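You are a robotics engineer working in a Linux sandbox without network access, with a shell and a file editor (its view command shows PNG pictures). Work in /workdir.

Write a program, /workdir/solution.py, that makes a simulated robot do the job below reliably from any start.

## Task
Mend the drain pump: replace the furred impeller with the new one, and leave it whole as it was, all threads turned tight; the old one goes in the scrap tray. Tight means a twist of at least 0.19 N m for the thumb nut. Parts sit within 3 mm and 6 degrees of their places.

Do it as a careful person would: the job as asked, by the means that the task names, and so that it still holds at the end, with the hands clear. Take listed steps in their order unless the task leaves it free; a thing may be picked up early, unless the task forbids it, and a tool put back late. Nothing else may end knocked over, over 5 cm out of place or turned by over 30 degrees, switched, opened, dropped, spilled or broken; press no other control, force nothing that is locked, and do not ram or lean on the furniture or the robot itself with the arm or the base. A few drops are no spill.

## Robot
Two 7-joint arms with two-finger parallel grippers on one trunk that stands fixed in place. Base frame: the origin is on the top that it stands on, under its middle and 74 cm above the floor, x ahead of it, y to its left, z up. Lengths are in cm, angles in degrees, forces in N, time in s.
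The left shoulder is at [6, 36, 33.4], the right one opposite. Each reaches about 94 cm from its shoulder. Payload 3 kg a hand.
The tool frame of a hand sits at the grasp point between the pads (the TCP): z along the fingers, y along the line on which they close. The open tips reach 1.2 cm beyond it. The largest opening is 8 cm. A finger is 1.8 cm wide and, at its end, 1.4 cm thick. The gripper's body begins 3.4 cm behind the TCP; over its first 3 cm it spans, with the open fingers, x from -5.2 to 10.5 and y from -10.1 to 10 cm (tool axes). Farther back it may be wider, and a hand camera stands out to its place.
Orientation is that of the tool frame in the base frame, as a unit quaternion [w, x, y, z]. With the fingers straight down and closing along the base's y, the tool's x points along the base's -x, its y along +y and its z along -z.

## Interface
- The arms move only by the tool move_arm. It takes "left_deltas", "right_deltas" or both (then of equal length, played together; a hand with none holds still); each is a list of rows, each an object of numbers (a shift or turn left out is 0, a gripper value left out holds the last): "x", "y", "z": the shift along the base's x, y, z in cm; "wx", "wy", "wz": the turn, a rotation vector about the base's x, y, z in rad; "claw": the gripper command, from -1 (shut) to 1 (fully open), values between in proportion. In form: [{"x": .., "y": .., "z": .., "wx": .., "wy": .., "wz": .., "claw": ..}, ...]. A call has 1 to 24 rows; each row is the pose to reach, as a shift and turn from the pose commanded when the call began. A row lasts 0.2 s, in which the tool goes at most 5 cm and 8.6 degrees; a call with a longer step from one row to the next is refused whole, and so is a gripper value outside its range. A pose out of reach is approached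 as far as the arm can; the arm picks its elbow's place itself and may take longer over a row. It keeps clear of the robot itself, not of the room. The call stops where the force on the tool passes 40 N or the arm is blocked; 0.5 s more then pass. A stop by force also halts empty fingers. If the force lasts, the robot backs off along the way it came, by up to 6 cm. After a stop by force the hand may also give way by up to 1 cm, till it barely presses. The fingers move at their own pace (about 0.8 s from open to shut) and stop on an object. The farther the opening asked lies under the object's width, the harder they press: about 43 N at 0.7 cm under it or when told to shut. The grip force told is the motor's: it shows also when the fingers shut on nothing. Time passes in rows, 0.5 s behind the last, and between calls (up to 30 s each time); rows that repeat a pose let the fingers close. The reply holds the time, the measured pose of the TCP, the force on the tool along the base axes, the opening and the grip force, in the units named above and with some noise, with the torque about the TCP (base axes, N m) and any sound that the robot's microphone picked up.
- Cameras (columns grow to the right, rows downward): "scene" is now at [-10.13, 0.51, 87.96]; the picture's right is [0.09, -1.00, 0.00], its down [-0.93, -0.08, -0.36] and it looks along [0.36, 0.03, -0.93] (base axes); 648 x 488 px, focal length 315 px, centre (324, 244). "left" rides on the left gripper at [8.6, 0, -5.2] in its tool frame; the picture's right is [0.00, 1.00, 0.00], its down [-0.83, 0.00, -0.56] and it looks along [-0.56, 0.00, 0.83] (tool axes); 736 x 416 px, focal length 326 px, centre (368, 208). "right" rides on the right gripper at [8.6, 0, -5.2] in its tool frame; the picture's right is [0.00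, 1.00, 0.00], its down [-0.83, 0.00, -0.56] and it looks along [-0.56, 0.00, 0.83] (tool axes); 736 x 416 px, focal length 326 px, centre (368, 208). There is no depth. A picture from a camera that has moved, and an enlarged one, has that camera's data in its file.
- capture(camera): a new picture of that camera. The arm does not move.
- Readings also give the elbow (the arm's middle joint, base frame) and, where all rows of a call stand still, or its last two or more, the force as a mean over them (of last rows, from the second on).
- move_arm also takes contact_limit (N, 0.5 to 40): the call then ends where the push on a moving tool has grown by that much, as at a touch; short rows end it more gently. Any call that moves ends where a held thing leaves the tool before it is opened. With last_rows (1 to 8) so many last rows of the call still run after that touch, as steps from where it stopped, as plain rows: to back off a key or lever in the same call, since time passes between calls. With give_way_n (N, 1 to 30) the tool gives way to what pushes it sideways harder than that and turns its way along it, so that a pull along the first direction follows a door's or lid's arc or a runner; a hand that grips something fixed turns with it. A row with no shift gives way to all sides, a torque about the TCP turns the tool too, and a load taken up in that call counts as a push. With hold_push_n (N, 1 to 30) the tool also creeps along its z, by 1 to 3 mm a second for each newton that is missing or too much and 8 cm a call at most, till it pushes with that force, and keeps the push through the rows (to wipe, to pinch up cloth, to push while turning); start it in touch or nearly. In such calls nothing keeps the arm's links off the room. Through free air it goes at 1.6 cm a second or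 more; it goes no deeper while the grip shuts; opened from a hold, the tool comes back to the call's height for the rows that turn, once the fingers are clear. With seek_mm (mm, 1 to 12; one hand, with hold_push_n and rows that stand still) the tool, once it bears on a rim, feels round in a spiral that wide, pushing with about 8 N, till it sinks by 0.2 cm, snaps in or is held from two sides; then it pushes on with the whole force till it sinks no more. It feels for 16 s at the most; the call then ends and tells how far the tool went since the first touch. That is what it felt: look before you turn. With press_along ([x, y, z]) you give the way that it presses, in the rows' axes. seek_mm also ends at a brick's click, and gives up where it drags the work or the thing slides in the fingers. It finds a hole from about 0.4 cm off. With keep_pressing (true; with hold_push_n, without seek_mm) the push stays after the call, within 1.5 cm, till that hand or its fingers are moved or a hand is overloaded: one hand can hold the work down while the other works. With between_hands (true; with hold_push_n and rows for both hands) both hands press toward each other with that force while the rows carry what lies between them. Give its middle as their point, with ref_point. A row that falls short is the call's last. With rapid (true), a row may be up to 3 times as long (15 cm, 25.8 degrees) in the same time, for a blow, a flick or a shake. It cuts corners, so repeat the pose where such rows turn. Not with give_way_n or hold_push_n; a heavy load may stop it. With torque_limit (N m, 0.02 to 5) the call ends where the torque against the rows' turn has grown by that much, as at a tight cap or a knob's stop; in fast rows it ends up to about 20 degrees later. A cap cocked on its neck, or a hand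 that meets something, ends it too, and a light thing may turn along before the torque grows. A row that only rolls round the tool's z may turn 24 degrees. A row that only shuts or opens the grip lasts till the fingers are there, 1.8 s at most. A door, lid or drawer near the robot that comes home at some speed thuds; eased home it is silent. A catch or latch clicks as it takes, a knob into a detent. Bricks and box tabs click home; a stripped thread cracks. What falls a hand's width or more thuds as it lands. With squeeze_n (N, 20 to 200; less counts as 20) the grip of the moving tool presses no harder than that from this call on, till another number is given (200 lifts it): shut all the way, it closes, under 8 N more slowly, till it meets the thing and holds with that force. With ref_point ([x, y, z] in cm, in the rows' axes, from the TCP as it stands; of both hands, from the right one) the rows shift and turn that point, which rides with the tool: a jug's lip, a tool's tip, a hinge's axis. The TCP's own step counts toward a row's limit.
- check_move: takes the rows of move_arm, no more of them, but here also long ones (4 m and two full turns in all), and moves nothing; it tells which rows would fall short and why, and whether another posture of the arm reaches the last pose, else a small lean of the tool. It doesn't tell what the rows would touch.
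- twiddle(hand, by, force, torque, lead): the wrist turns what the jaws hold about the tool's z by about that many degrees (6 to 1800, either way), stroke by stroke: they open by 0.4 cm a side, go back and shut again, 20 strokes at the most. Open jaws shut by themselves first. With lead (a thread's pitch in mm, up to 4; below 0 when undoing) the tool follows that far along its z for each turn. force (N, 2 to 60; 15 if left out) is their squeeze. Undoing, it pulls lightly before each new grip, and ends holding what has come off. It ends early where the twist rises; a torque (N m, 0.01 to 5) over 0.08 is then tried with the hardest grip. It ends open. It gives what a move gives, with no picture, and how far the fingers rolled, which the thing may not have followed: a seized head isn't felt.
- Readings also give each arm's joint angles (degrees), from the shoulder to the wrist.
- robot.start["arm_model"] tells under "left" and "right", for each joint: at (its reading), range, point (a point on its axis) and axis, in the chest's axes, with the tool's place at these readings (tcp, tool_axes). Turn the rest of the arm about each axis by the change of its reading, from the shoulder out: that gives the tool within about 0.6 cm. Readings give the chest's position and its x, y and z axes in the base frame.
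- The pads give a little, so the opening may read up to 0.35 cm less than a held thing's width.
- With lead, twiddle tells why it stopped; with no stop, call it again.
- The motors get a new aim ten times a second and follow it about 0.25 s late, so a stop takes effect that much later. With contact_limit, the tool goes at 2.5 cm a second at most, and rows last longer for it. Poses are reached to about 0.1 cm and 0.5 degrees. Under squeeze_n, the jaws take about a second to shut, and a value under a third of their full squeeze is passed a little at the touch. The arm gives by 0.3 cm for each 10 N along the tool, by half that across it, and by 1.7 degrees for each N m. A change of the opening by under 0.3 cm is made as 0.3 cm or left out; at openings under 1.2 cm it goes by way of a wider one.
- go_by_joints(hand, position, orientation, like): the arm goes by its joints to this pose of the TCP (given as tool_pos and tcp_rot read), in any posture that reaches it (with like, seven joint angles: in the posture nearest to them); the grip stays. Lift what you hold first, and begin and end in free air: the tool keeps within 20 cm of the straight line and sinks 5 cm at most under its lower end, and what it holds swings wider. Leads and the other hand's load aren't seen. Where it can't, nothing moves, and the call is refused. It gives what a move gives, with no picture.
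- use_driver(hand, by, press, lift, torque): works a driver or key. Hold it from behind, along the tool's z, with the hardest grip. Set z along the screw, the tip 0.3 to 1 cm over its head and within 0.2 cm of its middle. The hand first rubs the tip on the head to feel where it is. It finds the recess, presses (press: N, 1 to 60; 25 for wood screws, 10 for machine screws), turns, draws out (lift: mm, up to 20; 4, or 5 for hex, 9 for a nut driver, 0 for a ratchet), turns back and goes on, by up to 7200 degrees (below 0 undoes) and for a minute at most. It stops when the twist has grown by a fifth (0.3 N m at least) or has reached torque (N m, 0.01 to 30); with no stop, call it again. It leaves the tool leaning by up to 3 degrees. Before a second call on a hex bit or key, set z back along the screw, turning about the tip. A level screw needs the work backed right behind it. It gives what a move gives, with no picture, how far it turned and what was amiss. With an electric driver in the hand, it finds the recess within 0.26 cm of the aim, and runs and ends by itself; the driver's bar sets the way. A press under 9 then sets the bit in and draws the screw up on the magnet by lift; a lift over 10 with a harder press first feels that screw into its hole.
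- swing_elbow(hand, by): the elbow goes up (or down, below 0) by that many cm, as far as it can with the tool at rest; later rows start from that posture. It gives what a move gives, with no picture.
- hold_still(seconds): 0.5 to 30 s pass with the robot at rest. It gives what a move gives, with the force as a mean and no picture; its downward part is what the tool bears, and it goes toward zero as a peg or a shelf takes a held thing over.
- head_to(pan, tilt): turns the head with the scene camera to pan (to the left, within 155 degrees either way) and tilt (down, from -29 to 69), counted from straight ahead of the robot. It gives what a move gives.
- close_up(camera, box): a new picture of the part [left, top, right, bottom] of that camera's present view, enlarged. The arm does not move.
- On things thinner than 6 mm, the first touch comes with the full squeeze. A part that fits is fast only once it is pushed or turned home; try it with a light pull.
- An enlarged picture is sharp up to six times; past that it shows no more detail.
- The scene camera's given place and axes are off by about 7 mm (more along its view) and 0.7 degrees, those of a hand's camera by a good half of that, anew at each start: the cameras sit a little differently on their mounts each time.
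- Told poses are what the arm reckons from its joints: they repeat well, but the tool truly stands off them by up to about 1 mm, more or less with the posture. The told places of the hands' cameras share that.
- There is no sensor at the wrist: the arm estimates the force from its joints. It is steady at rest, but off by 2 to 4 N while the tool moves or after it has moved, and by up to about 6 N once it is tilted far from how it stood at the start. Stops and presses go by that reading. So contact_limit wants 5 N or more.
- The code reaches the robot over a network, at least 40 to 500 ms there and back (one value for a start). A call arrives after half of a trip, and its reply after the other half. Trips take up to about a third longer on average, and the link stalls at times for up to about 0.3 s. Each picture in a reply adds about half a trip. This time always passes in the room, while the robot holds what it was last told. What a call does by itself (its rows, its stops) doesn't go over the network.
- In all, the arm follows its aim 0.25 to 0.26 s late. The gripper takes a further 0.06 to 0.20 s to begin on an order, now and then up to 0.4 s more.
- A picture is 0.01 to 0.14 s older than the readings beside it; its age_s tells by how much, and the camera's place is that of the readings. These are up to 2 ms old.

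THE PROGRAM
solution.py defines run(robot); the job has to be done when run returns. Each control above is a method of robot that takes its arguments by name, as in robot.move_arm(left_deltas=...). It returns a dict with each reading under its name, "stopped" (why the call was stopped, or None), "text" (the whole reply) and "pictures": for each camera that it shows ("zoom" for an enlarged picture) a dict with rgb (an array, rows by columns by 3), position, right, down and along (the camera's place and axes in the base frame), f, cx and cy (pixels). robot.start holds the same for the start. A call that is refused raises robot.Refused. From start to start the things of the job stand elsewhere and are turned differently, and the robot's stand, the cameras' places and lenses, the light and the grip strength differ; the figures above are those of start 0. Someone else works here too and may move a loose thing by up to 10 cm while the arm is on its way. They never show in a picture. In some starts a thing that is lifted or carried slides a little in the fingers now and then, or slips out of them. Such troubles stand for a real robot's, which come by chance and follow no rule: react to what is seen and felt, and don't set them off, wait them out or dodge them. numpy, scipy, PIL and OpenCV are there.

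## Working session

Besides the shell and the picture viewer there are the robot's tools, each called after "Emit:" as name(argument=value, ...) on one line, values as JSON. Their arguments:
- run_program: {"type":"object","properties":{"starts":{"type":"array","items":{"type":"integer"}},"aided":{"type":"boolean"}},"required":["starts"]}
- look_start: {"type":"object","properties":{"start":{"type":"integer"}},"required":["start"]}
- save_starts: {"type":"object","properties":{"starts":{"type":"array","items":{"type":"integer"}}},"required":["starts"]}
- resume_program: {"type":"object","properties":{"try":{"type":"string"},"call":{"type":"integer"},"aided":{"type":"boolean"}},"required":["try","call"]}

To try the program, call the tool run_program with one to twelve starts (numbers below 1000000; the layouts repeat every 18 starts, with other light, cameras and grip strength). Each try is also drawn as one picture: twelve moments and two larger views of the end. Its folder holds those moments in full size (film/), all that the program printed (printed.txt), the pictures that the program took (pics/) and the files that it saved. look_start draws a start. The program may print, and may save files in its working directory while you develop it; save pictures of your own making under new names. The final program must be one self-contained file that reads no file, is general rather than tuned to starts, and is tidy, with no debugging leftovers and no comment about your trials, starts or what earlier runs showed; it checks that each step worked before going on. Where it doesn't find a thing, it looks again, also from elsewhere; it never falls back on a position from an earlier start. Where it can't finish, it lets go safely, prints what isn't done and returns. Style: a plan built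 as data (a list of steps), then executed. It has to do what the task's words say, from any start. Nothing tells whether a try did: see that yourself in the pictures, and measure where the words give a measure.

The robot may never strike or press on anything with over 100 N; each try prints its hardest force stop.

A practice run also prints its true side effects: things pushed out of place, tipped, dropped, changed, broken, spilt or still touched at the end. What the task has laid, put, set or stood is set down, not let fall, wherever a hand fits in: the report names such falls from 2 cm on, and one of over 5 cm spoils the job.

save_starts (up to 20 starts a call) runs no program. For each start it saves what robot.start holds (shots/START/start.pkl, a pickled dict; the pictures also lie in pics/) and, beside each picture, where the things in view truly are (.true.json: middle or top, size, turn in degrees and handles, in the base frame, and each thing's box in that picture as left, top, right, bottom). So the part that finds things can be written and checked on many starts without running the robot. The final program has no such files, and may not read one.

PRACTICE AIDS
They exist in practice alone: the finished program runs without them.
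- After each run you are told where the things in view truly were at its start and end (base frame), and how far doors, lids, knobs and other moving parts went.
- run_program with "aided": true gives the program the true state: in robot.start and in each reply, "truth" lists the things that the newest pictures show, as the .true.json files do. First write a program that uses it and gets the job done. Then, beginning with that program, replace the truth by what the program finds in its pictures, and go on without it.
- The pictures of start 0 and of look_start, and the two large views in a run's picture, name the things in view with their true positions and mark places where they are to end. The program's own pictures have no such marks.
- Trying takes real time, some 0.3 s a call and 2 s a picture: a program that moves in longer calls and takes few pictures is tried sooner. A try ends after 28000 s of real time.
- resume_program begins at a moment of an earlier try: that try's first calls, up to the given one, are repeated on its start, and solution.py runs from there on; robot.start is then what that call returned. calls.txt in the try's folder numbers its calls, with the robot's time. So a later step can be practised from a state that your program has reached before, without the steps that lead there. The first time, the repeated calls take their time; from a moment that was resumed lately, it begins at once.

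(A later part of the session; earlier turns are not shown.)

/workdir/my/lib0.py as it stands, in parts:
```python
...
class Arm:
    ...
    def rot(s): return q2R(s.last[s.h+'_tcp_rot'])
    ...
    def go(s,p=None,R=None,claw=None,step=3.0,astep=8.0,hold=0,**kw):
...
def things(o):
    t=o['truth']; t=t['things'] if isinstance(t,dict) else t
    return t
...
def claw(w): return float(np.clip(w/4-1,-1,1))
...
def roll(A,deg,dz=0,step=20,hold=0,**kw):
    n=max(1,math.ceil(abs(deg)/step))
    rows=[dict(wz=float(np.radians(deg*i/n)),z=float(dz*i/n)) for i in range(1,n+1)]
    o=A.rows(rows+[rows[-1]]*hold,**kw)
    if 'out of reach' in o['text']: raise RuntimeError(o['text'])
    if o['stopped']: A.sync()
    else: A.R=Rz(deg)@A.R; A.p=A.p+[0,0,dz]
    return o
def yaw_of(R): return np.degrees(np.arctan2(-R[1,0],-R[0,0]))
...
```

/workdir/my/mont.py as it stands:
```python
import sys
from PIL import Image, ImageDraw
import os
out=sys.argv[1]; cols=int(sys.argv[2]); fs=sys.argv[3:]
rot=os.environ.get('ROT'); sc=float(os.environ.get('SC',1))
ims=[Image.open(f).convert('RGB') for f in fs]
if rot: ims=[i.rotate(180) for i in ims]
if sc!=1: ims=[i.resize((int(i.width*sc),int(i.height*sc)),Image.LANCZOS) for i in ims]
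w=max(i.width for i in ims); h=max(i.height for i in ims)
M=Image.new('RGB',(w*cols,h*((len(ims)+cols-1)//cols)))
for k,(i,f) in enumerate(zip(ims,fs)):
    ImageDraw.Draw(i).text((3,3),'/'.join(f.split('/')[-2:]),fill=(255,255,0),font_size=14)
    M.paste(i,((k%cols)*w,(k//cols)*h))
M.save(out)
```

```bash
cd /workdir; cat my/lib0.py > solution.py; cat >> solution.py <<'EOF'

def run(robot):
    A=Arm(robot,'right')
    def T(n): return [x['yaw'] for x in things(robot.capture(camera='right')) if x['name']==n and x['centre'][2]>5][0]
    def sweep(step,n,tag,truth=False):
        out=[];ys=[]
        for k in range(n):
            o=roll(A,step); out.append(o['right_ft_torque'][2])
            if truth and k%2: ys.append(T('thumb nut'))
        print(tag,out,ys,'yaw %.1f'%yaw_of(A.rot()))
    A.go(claw=claw(3.2)); roll(A,70); roll(A,-10)
    sweep(-3,12,'open-'); roll(A,46); roll(A,-10)
    sweep(-3,12,'open-'); roll(A,46); roll(A,-10)
    A.go(claw=-1); sweep(-3,12,'shut-'); print(T('thumb nut'))
    A.go(claw=claw(3.2)); roll(A,-10); roll(A,10)
    sweep(2,10,'open+'); roll(A,-30); roll(A,10)
    A.go(claw=-1); sweep(2,10,'shut+',True)
    sweep(-2,14,'shut-',True)
    A.go(claw=claw(3.2)); roll(A,38); roll(A,-10)
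    sweep(-2,14,'open-')
EOF
```

```text
(no output)
```

Emit:
resume_program(try="015_start1", call=432, aided=true)

```text
start 1: the program ran to its end; ended at 683 s after 114 calls; force stops 0; side effects: none; picture: runs/016_start1/film.png
truly, at the start (base frame, cm): new impeller middle [19.0, 18.6, 1.3], turned -126.0 degrees; pump housing middle [24.4, 2.0, 9.9], turned -90.0 degrees; clamp plate middle [26.0, 2.0, 11.6], turned -90.0 degrees; thumb nut middle [26.0, 6.6, 11.8], turned -90.0 degrees; thumb nut middle [26.0, -2.6, 11.8], turned -90.0 degrees; scrap tray top [36.2, 20.7, 0.4], turned -129.0 degrees; drain pump leaflet middle [58.0, 2.8, 13.3], turned -97.0 degrees
truly, at the end (base frame, cm): pump housing middle [24.4, 2.0, 9.9], turned -90.0 degrees; clamp plate middle [25.9, 2.1, 11.6], turned -90.0 degrees; thumb nut middle [32.0, -13.0, 0.7], turned 32.0 degrees; thumb nut middle [26.0, -2.6, 11.8], turned 124.0 degrees; furred impeller middle [36.2, 20.6, 1.7], turned -90.0 degrees; scrap tray top [36.2, 20.7, 0.4], turned -129.0 degrees; scrap tray middle [36.2, 20.7, 1.5], turned -129.0 degrees; drain pump leaflet middle [58.0, 2.8, 13.3], turned -97.0 degrees
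open- [0.03, 0.03, 0.05, 0.04, 0.03, 0.05, 0.07, 0.07, 0.04, -0.02, 0.01, -0.05] [] yaw -0.2
open- [-0.03, -0.03, -0.05, -0.03, -0.05, -0.05, -0.05, -0.06, -0.1, -0.09, -0.12, -0.1] [] yaw -0.2
shut- [0.15, 0.3, 0.32, 0.28, 0.21, 0.19, 0.25, 0.24, 0.14, -0.01, 0.17, 0.29] [] yaw 0.1
121.0
open+ [0.01, 0.01, 0.01, 0.06, 0.04, 0.03, 0.04, 0.02, 0.03, -0.02] [] yaw 19.5
shut+ [-0.35, -0.4, -0.44, -0.37, -0.41, -0.39, -0.33, -0.23, -0.3, -0.29] [121.0, 124.0, 128.0, 132.0, 135.0] yaw 19.2
shut- [0.04, 0.19, 0.15, 0.33, 0.3, 0.29, 0.42, 0.36, 0.45, 0.39, 0.36, 0.35, 0.46, 0.32] [135.0, 133.0, 130.0, 127.0, 125.0, 125.0, 124.0] yaw -7.6
open- [0.02, -0.01, 0.03, 0.03, -0.01, 0.02, -0.03, 0.01, 0.02, 0.0, -0.01, -0.06, -0.07, -0.1] [] yaw -8.3
```

```bash
cd /workdir
cat > my/vis.py <<'EOF'
import math
from dataclasses import dataclass, field
import cv2
import numpy as np
from scipy.spatial.transform import Rotation

def pose(xyz=(0, 0, 0), turn=None):
    T = np.eye(4)
    T[:3, 3] = xyz
    if turn is not None:
        T[:3, :3] = turn
    return T

def rot(axis, degrees):
    return Rotation.from_euler(axis, degrees, degrees=True).as_matrix()

def upright(x, y, z, yaw=0.0):
    return pose((x, y, z), rot("z", yaw))

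def inverse(T):
    return pose(-T[:3, :3].T @ T[:3, 3], T[:3, :3].T)

def apply(T, points):
    return np.asarray(points, float) @ T[:3, :3].T + T[:3, 3]

def nudge(six):
    return pose(six[:3], Rotation.from_rotvec(six[3:]).as_matrix())

def segment(a, b, gap):
    a, b = np.array(a, float), np.array(b, float)
    length = np.linalg.norm(b - a)
    n = max(1, int(length / gap))
    t = (np.arange(n)[:, None] + 0.5) / n
    return a + t * (b - a), np.tile((b - a) / length, (n, 1))

SKIN = 0.03

class Rod:
    def __init__(self, radius, low, high, at=(0, 0, 0), turn=None, rims="lh", sides=True):
        self.r, self.low, self.high, self.rims, self.sides = radius, low, high, rims, sides
        self.T = pose(at, turn)
    def edges(self, eye, gap):
        eye = apply(inverse(self.T), eye)
        found = []
        n = max(10, int(2 * math.pi * self.r / gap))
        a = 2 * math.pi * (np.arange(n) + 0.5) / n
        for rim in self.rims:
            z = self.low if rim == "l" else self.high
            found.append((np.c_[self.r * np.cos(a), self.r * np.sin(a), np.full(n, z)],
                          np.c_[-np.sin(a), np.cos(a), np.zeros(n)]))
        away = math.hypot(eye[0], eye[1])
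        if self.sides and away > 1.5 * self.r:
            for sign in (-1, 1):
                b = math.atan2(eye[1], eye[0]) + sign * math.acos(self.r / away)
                x, y = self.r * math.cos(b), self.r * math.sin(b)
                found.append(segment((x, y, self.low), (x, y, self.high), gap))
        return [(apply(self.T, p), t @ self.T[:3, :3].T) for p, t in found]
    def hides(self, eye, points):
        back = inverse(self.T)
        p = apply(back, points)
        d = apply(back, eye) - p
        a = d[:, 0] ** 2 + d[:, 1] ** 2 + 1e-12
        b = (p[:, 0] * d[:, 0] + p[:, 1] * d[:, 1]) / a
        root = b * b - (p[:, 0] ** 2 + p[:, 1] ** 2 - (self.r - SKIN) ** 2) / a
        half = np.sqrt(np.maximum(root, 0))
        z = (np.array([[self.low + SKIN], [self.high - SKIN]]) - p[:, 2]) / (d[:, 2] + 1e-12)
        return (root > 0) & (np.maximum(np.maximum(-b - half, z.min(0)), 0) < np.minimum(np.minimum(-b + half, z.max(0)), 1))

class Ring(Rod):
    def __init__(self, radius, z, at=(0, 0, 0), turn=None):
        super().__init__(radius, z, z, at, turn, rims="h", sides=False)
    def hides(self, eye, points):
        return np.zeros(len(points), bool)

class Block:
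    def __init__(self, xs, ys, zs, yaw=0.0, trim=0.0, drawn=True):
        self.span = np.sort(np.array([xs, ys, zs], float), axis=1).T
        self.T = upright(0, 0, 0, yaw)
        self.trim, self.drawn = trim, drawn
    def edges(self, eye, gap):
        found = []
        for axis in range(3 if self.drawn else 0):
            if self.trim and axis == 2: continue
            i, j = (axis + 1) % 3, (axis + 2) % 3
            for u in self.span[:, i]:
                for v in self.span[:, j]:
                    ends = self.span + [[self.trim], [-self.trim]]
                    ends[:, i], ends[:, j] = u, v
                    found.append(segment(*ends, gap))
        return [(apply(self.T, p), t @ self.T[:3, :3].T) for p, t in found]
    def hides(self, eye, points):
        back = inverse(self.T)
        p = apply(back, points)
        t = ((self.span + [[SKIN], [-SKIN]])[:, None] - p) / (apply(back, eye) - p + 1e-12)
        return np.maximum(t.min(0).max(1), 0) < np.minimum(t.max(0).min(1), 1)

def hidden(bodies, eye, points):
    out = np.zeros(len(points), bool)
    for solids, T in bodies:
        back = inverse(T)
        e, p = apply(back, eye), apply(back, points)
        for solid in solids:
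            out |= solid.hides(e, p)
    return out

def outline(solids, T, eye, gap, others=()):
    local = apply(inverse(T), eye)
    found = [e for solid in solids for e in solid.edges(local, gap)]
    points, tangents = np.vstack([e[0] for e in found]), np.vstack([e[1] for e in found])
    seen = ~hidden([(solids, T), *others], eye, apply(T, points))
    return points[seen], tangents[seen]
EOF
cat > my/dev.py <<'EOF'
import pickle, sys
sys.path.insert(0,'/workdir/my')
from vis import *
from PIL import Image
def q2R(q): return Rotation.from_quat([q[1],q[2],q[3],q[0]]).as_matrix()
def load(n):
    d=pickle.load(open('/workdir/runs/'+n+'.pkl','rb')); p=d['pic']
    p['cam']=pose(p['position'],np.array([p['right'],p['down'],p['along']]).T)
    u,s,vt=np.linalg.svd(p['cam'][:3,:3]); p['cam'][:3,:3]=u@vt
    p['tool']=pose(d['p'],q2R(d['q'])); return p
def proj(p,cam,P):
    c=apply(inverse(cam),P); return c[...,:2]/c[...,2:]*p['f']+[p['cx'],p['cy']]
def backp(p,cam,uv,z):
    d=cam[:3,:3]@np.r_[(np.array(uv,float)-[p['cx'],p['cy']])/p['f'],1]; return cam[:3,3]+d*(z-cam[2,3])/d[2]
def tri(obs):
    A=np.zeros((3,3));b=np.zeros(3)
    for p,cam,uv in obs:
        d=cam[:3,:3]@np.r_[(np.array(uv,float)-[p['cx'],p['cy']])/p['f'],1]; d/=np.linalg.norm(d)
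        M=np.eye(3)-np.outer(d,d); A+=M; b+=M@cam[:3,3]
    return np.linalg.solve(A,b)
def draw(p,cam,bodies,gap=0.12,sc=1,gain=1.0):
    im=cv2.resize(np.clip(p['rgb']*gain,0,255).astype(np.uint8),None,fx=sc,fy=sc,interpolation=cv2.INTER_CUBIC)
    for k,(s,T) in enumerate(bodies):
        P,_=outline(s,T,cam[:3,3],gap,bodies[:k]+bodies[k+1:])
        for u,v in proj(p,cam,apply(T,P))*sc:
            if 0<=u<im.shape[1] and 0<=v<im.shape[0]: im[int(v),int(u)]=(255,0,255); im[int(v),min(int(u)+1,im.shape[1]-1)]=(255,0,255)
    return im
def grid(ims,cols,out='/workdir/my/v.png'):
    h=max(i.shape[0] for i in ims); w=max(i.shape[1] for i in ims)
    M=np.zeros((h*((len(ims)+cols-1)//cols),w*cols,3),np.uint8)
    for k,i in enumerate(ims): M[(k//cols)*h:(k//cols)*h+i.shape[0],(k%cols)*w:(k%cols)*w+i.shape[1]]=i
    Image.fromarray(M).save(out)
EOF
python3 - <<'EOF'
import sys; sys.path.insert(0,'/workdir/my')
from dev import *
for n in ['005_start1/a1','010_start1/plate0','010_start1/plate0z','010_start1/imp2','006_start1/f0']:
    p=load(n); print(n,p['f'],p['cx'],p['cy']); print((inverse(p['tool'])@p['cam']).round(4))
p=load('006_start1/f0'); q=load('010_start1/imp2')
grid([cv2.resize(p['rgb'][150:,:],None,fx=2,fy=2,interpolation=cv2.INTER_CUBIC),cv2.resize(q['rgb'],None,fx=2,fy=2,interpolation=cv2.INTER_CUBIC)],1)
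EOF
```

```text
005_start1/a1 326.2 368.0 208.0
[[ 2.2000e-03 -8.2650e-01 -5.6300e-01  8.6050e+00]
 [ 1.0000e+00  2.0000e-03  9.0000e-04  6.0900e-02]
 [ 4.0000e-04 -5.6300e-01  8.2650e-01 -5.1959e+00]
 [ 0.0000e+00  0.0000e+00  0.0000e+00  1.0000e+00]]
010_start1/plate0 326.2 368.0 208.0
[[ 5.0000e-04 -8.2570e-01 -5.6410e-01  8.6393e+00]
 [ 1.0000e+00  1.5000e-03 -1.3000e-03  4.6000e-03]
 [ 1.9000e-03 -5.6410e-01  8.2570e-01 -5.1512e+00]
 [ 0.0000e+00  0.0000e+00  0.0000e+00  1.0000e+00]]
010_start1/plate0z 637.2 372.9 349.6
[[ 1.0000e-03 -8.2480e-01 -5.6550e-01  8.6591e+00]
 [ 1.0000e+00  1.4000e-03 -3.0000e-04 -1.5400e-02]
 [ 1.1000e-03 -5.6550e-01  8.2480e-01 -5.1212e+00]
 [ 0.0000e+00  0.0000e+00  0.0000e+00  1.0000e+00]]
010_start1/imp2 326.2 368.0 208.0
[[-1.000e-04 -8.273e-01 -5.618e-01  8.650e+00]
 [ 1.000e+00  7.000e-04 -1.200e-03  1.690e-02]
 [ 1.400e-03 -5.618e-01  8.273e-01 -5.190e+00]
 [ 0.000e+00  0.000e+00  0.000e+00  1.000e+00]]
006_start1/f0 714.6 368.0 -39.6
[[-1.1000e-03 -8.2720e-01 -5.6180e-01  8.6019e+00]
 [ 1.0000e+00 -8.0000e-04 -7.0000e-04  6.6000e-02]
 [ 1.0000e-04 -5.6180e-01  8.2730e-01 -5.2035e+00]
 [ 0.0000e+00  0.0000e+00  0.0000e+00  1.0000e+00]]
```

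View /workdir/my/v.png

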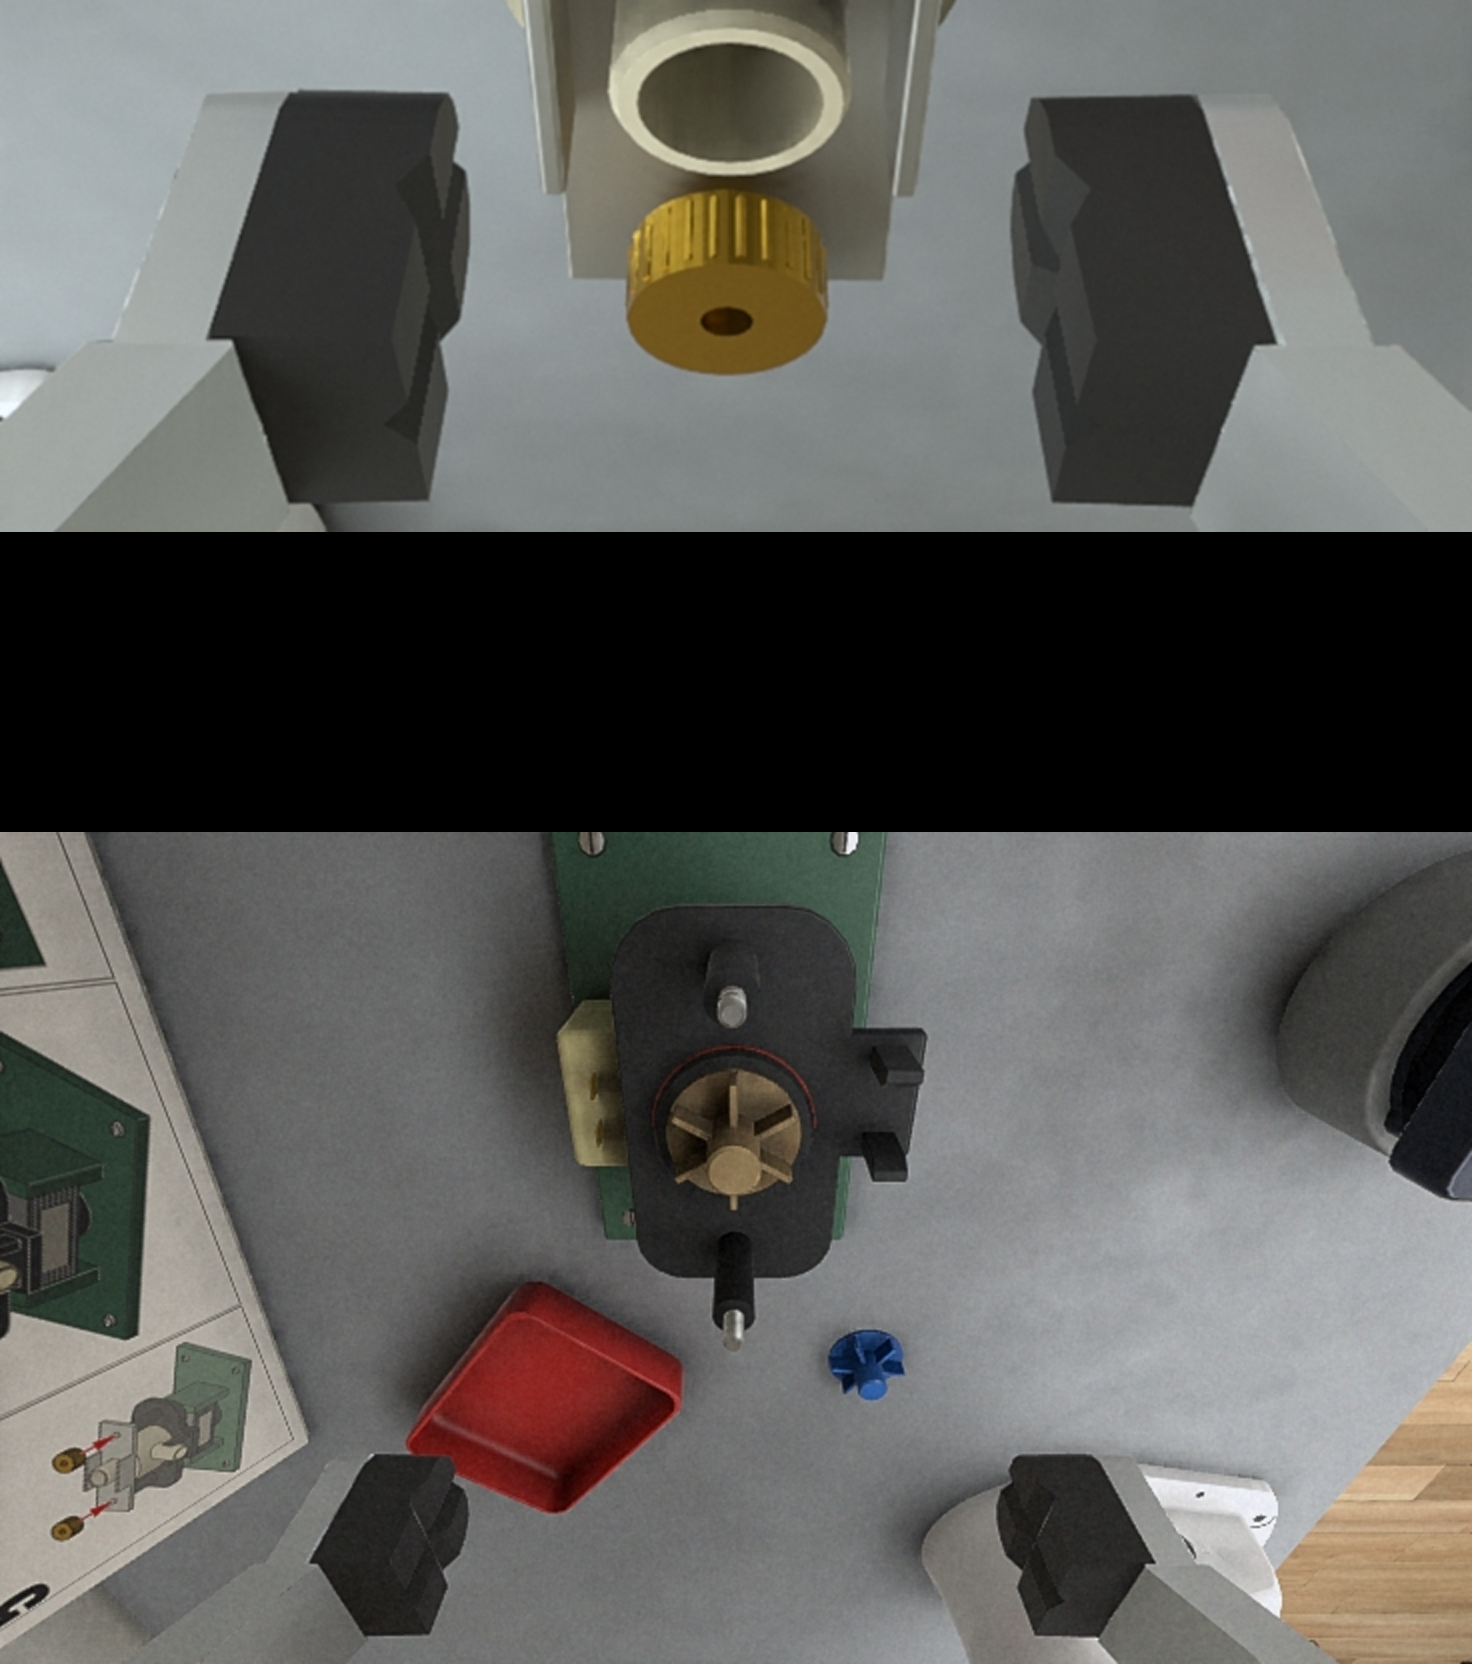

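```bash
cd /workdir; cat >> my/vis.py <<'EOF'

class View:
    def __init__(self, picture, fix=None):
        self.rgb, self.f = picture["rgb"], picture["f"]
        self.centre = np.array([picture["cx"], picture["cy"]], float)
        axes = np.array([picture["right"], picture["down"], picture["along"]], float).T
        self.told = pose(picture["position"], Rotation.from_matrix(axes).as_matrix())
        self.cam = self.told if fix is None else self.told @ fix
        self.size = np.array(self.rgb.shape[1::-1], float)
        self.tone = np.log(cv2.GaussianBlur(self.rgb.astype(np.float32), (0, 0), 1.0) + 20)
        slope = np.abs(np.diff(self.tone, axis=1)).mean(2)
        self.grain = max(float(np.median(slope)), 0.0025)

    def project(self, points, cam=None):
        local = apply(inverse(self.cam if cam is None else cam), points)
        return local[..., :2] / np.maximum(local[..., 2:], 0.5) * self.f + self.centre

    def inside(self, uv, margin=2):
        return np.all((uv > margin) & (uv < self.size - margin), axis=-1)

    def steps_near(self, uv, normals, reach):
        offsets = np.arange(-reach - 2, reach + 3, dtype=float)
        along = normals[:, ::-1] * [1, -1]
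        profile = 0
        for side in (-2, 0, 2):
            at = (uv + side * along - 0.5)[:, None] + offsets[:, None] * normals[:, None]
            profile = profile + cv2.remap(self.tone, at.astype(np.float32), None, cv2.INTER_LINEAR, borderMode=cv2.BORDER_REPLICATE) / 3
        slope = np.sqrt((np.square(profile[:, 2:] - profile[:, :-2])).mean(2)) / 2 / self.grain
        before, here, after = slope[:, :-2], slope[:, 1:-1], slope[:, 2:]
        peak = (here >= before) & (here > after) & (here > 2.5)
        place = offsets[2:-2] + 0.5 * (before - after) / np.minimum(before - 2 * here + after, -1e-9) * peak
        return place, np.where(peak, here / (here + 6), 0)

def normals_of(view, cam, T, points, tangents):
    uv = view.project(apply(T, points), cam)
    d = view.project(apply(T, points + 0.01 * tangents), cam) - uv
    d /= np.linalg.norm(d, axis=1, keepdims=True) + 1e-12
    return uv, d[:, ::-1] * [-1, 1]

def fit(terms, spread, reaches=(8, 5, 3, 2), x=None, pixels=5):
    """terms: (view, solids, place, others); place(x) -> (camera pose, part pose)"""
    spread = np.asarray(spread, float)
    x = np.zeros(len(spread)) if x is None else np.array(x, float)
    for reach in reaches:
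        slopes, places, strengths, owner = [], [], [], []
        for k, (view, solids, place, others) in enumerate(terms):
            cam, T = place(x)
            gap = pixels * np.linalg.norm(cam[:3, 3] - T[:3, 3]) / view.f
            points, tangents = outline(solids, T, cam[:3, 3], gap, others)
            uv, normals = normals_of(view, cam, T, points, tangents)
            keep = view.inside(uv, 4)
            if not keep.any():
                continue
            points, uv, normals = points[keep], uv[keep], normals[keep]
            columns = []
            for step in np.diag(spread * 0.01):
                cam, T = place(x + step)
                columns.append(((view.project(apply(T, points), cam) - uv) * normals).sum(1) / 0.01)
            where, strength = view.steps_near(uv, normals, reach)
            slopes.append(np.array(columns).T); places.append(where); strengths.append(strength); owner.append(np.full(len(uv), k))
        if not slopes:
            return x, np.zeros(len(terms)), 0
        J, where, strength, owner = np.vstack(slopes), np.vstack(places), np.vstack(strengths), np.concatenate(owner)
        change = np.zeros(len(x))
        for width in np.geomspace(reach / 2, max(reach / 5, 0.6), 8):
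            miss = where - (J @ change)[:, None]
            pull = strength * np.exp(-0.5 * (miss / width) ** 2)
            pull /= pull.sum(1, keepdims=True) + 0.15
            weight = pull.sum(1) / (4 * width ** 2)
            aim = (pull * where).sum(1) / (4 * width ** 2)
            change = np.linalg.solve(J.T @ (J * weight[:, None]) + np.eye(len(x)), J.T @ aim - x / spread)
        x = x + change * spread
    hit = ((np.abs(where - (J @ change)[:, None]) < 1.3) & (strength > 0)).any(1)
    return x, np.array([hit[owner == k].mean() if (owner == k).any() else 0 for k in range(len(terms))]), len(hit)
EOF
python3 - <<'EOF'
import sys; sys.path.insert(0,'/workdir/my')
from dev import *
Ms=[]
for i in range(18):
    s=pickle.load(open(f'/workdir/shots/{i}/start.pkl','rb'))
    for h in ('left','right'):
        v=View(s['pictures'][h]); Ms.append(inverse(pose(s[h+'_tool_pos'],q2R(s[h+'_tcp_rot'])))@v.told)
print(np.mean(Ms,0).round(4), np.std(Ms,0).round(4)); print(np.degrees(np.arcsin(-np.mean(Ms,0)[0,2])))
PLATE=[Block((-2.2,2.2),(-6,6),(0,0.4)),Ring(0.42,0.4,(0,4.6,0)),Ring(0.42,0.4,(0,-4.6,0))]
HOUS=[Rod(2.8,0,3.7),Rod(1.25,3.7,5.8)]
NUT=[Rod(1.2,0,1.4),Ring(0.3,1.4)]
P=upright(26,2,0)
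def cal(names,bodies,reaches=(14,10,6,4,2)):
    terms=[]
    for n,bs in zip(names,bodies):
        v=View(load(n))
        for k,(s,T) in enumerate(bs): terms.append((v,s,(lambda x,v=v,T=T:(v.told@nudge(x),T)),bs[:k]+bs[k+1:]))
    x,sup,n=fit(terms,[.4]*3+[.008]*3,reaches); print(x[:3].round(3),np.degrees(x[3:]).round(2),sup.round(2),n); return nudge(x)
full=[(PLATE,P@pose((0,0,10.7))),(HOUS,P@pose((0,0,7))),(NUT,P@pose((0,4.6,11.1))),(NUT,P@pose((0,-4.6,11.1)))]
FL=cal(['005_start1/a1','005_start1/a3','004_start1/a0'],[full]*3)
FR=cal(['010_start1/plate0','010_start1/plate1','010_start1/plate2','010_start1/hous0','010_start1/hous1'],[full[:2]]*3+[full[1:2]]*2)
pickle.dump((FL,FR),open('/workdir/my/fix1.pkl','wb'))
ims=[]
for n,F,b in [('005_start1/a1z',FL,full),('005_start1/a3z',FL,full),('010_start1/plate1z',FR,full[:2]),('010_start1/hous1z',FR,full[1:2])]:
    p=load(n); ims.append(draw(p,p['cam']@F,b))
grid(ims,2)
EOF
```

```text
[[-3.0000e-04 -8.2710e-01 -5.6210e-01  8.6258e+00]
 [ 1.0000e+00 -5.0000e-04  2.0000e-04 -1.0200e-02]
 [-5.0000e-04 -5.6210e-01  8.2710e-01 -5.1833e+00]
 [ 0.0000e+00  0.0000e+00  0.0000e+00  1.0000e+00]] [[0.0008 0.0006 0.0009 0.0828]
 [0.     0.0009 0.0008 0.0288]
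 [0.0009 0.0009 0.0006 0.0804]
 [0.     0.     0.     0.    ]]
34.19907649066624
[0.272 0.096 0.854] [ 0.23 -0.55  0.2 ] [0.49 0.57 0.27 0.8  0.7  0.66 0.74 0.7  0.71 0.57 0.79 0.64] 978
[-0.075  0.149  0.829] [-0.08  0.3   0.53] [0.44 0.84 0.4  0.83 0.58 0.63 0.77 0.86] 928
```

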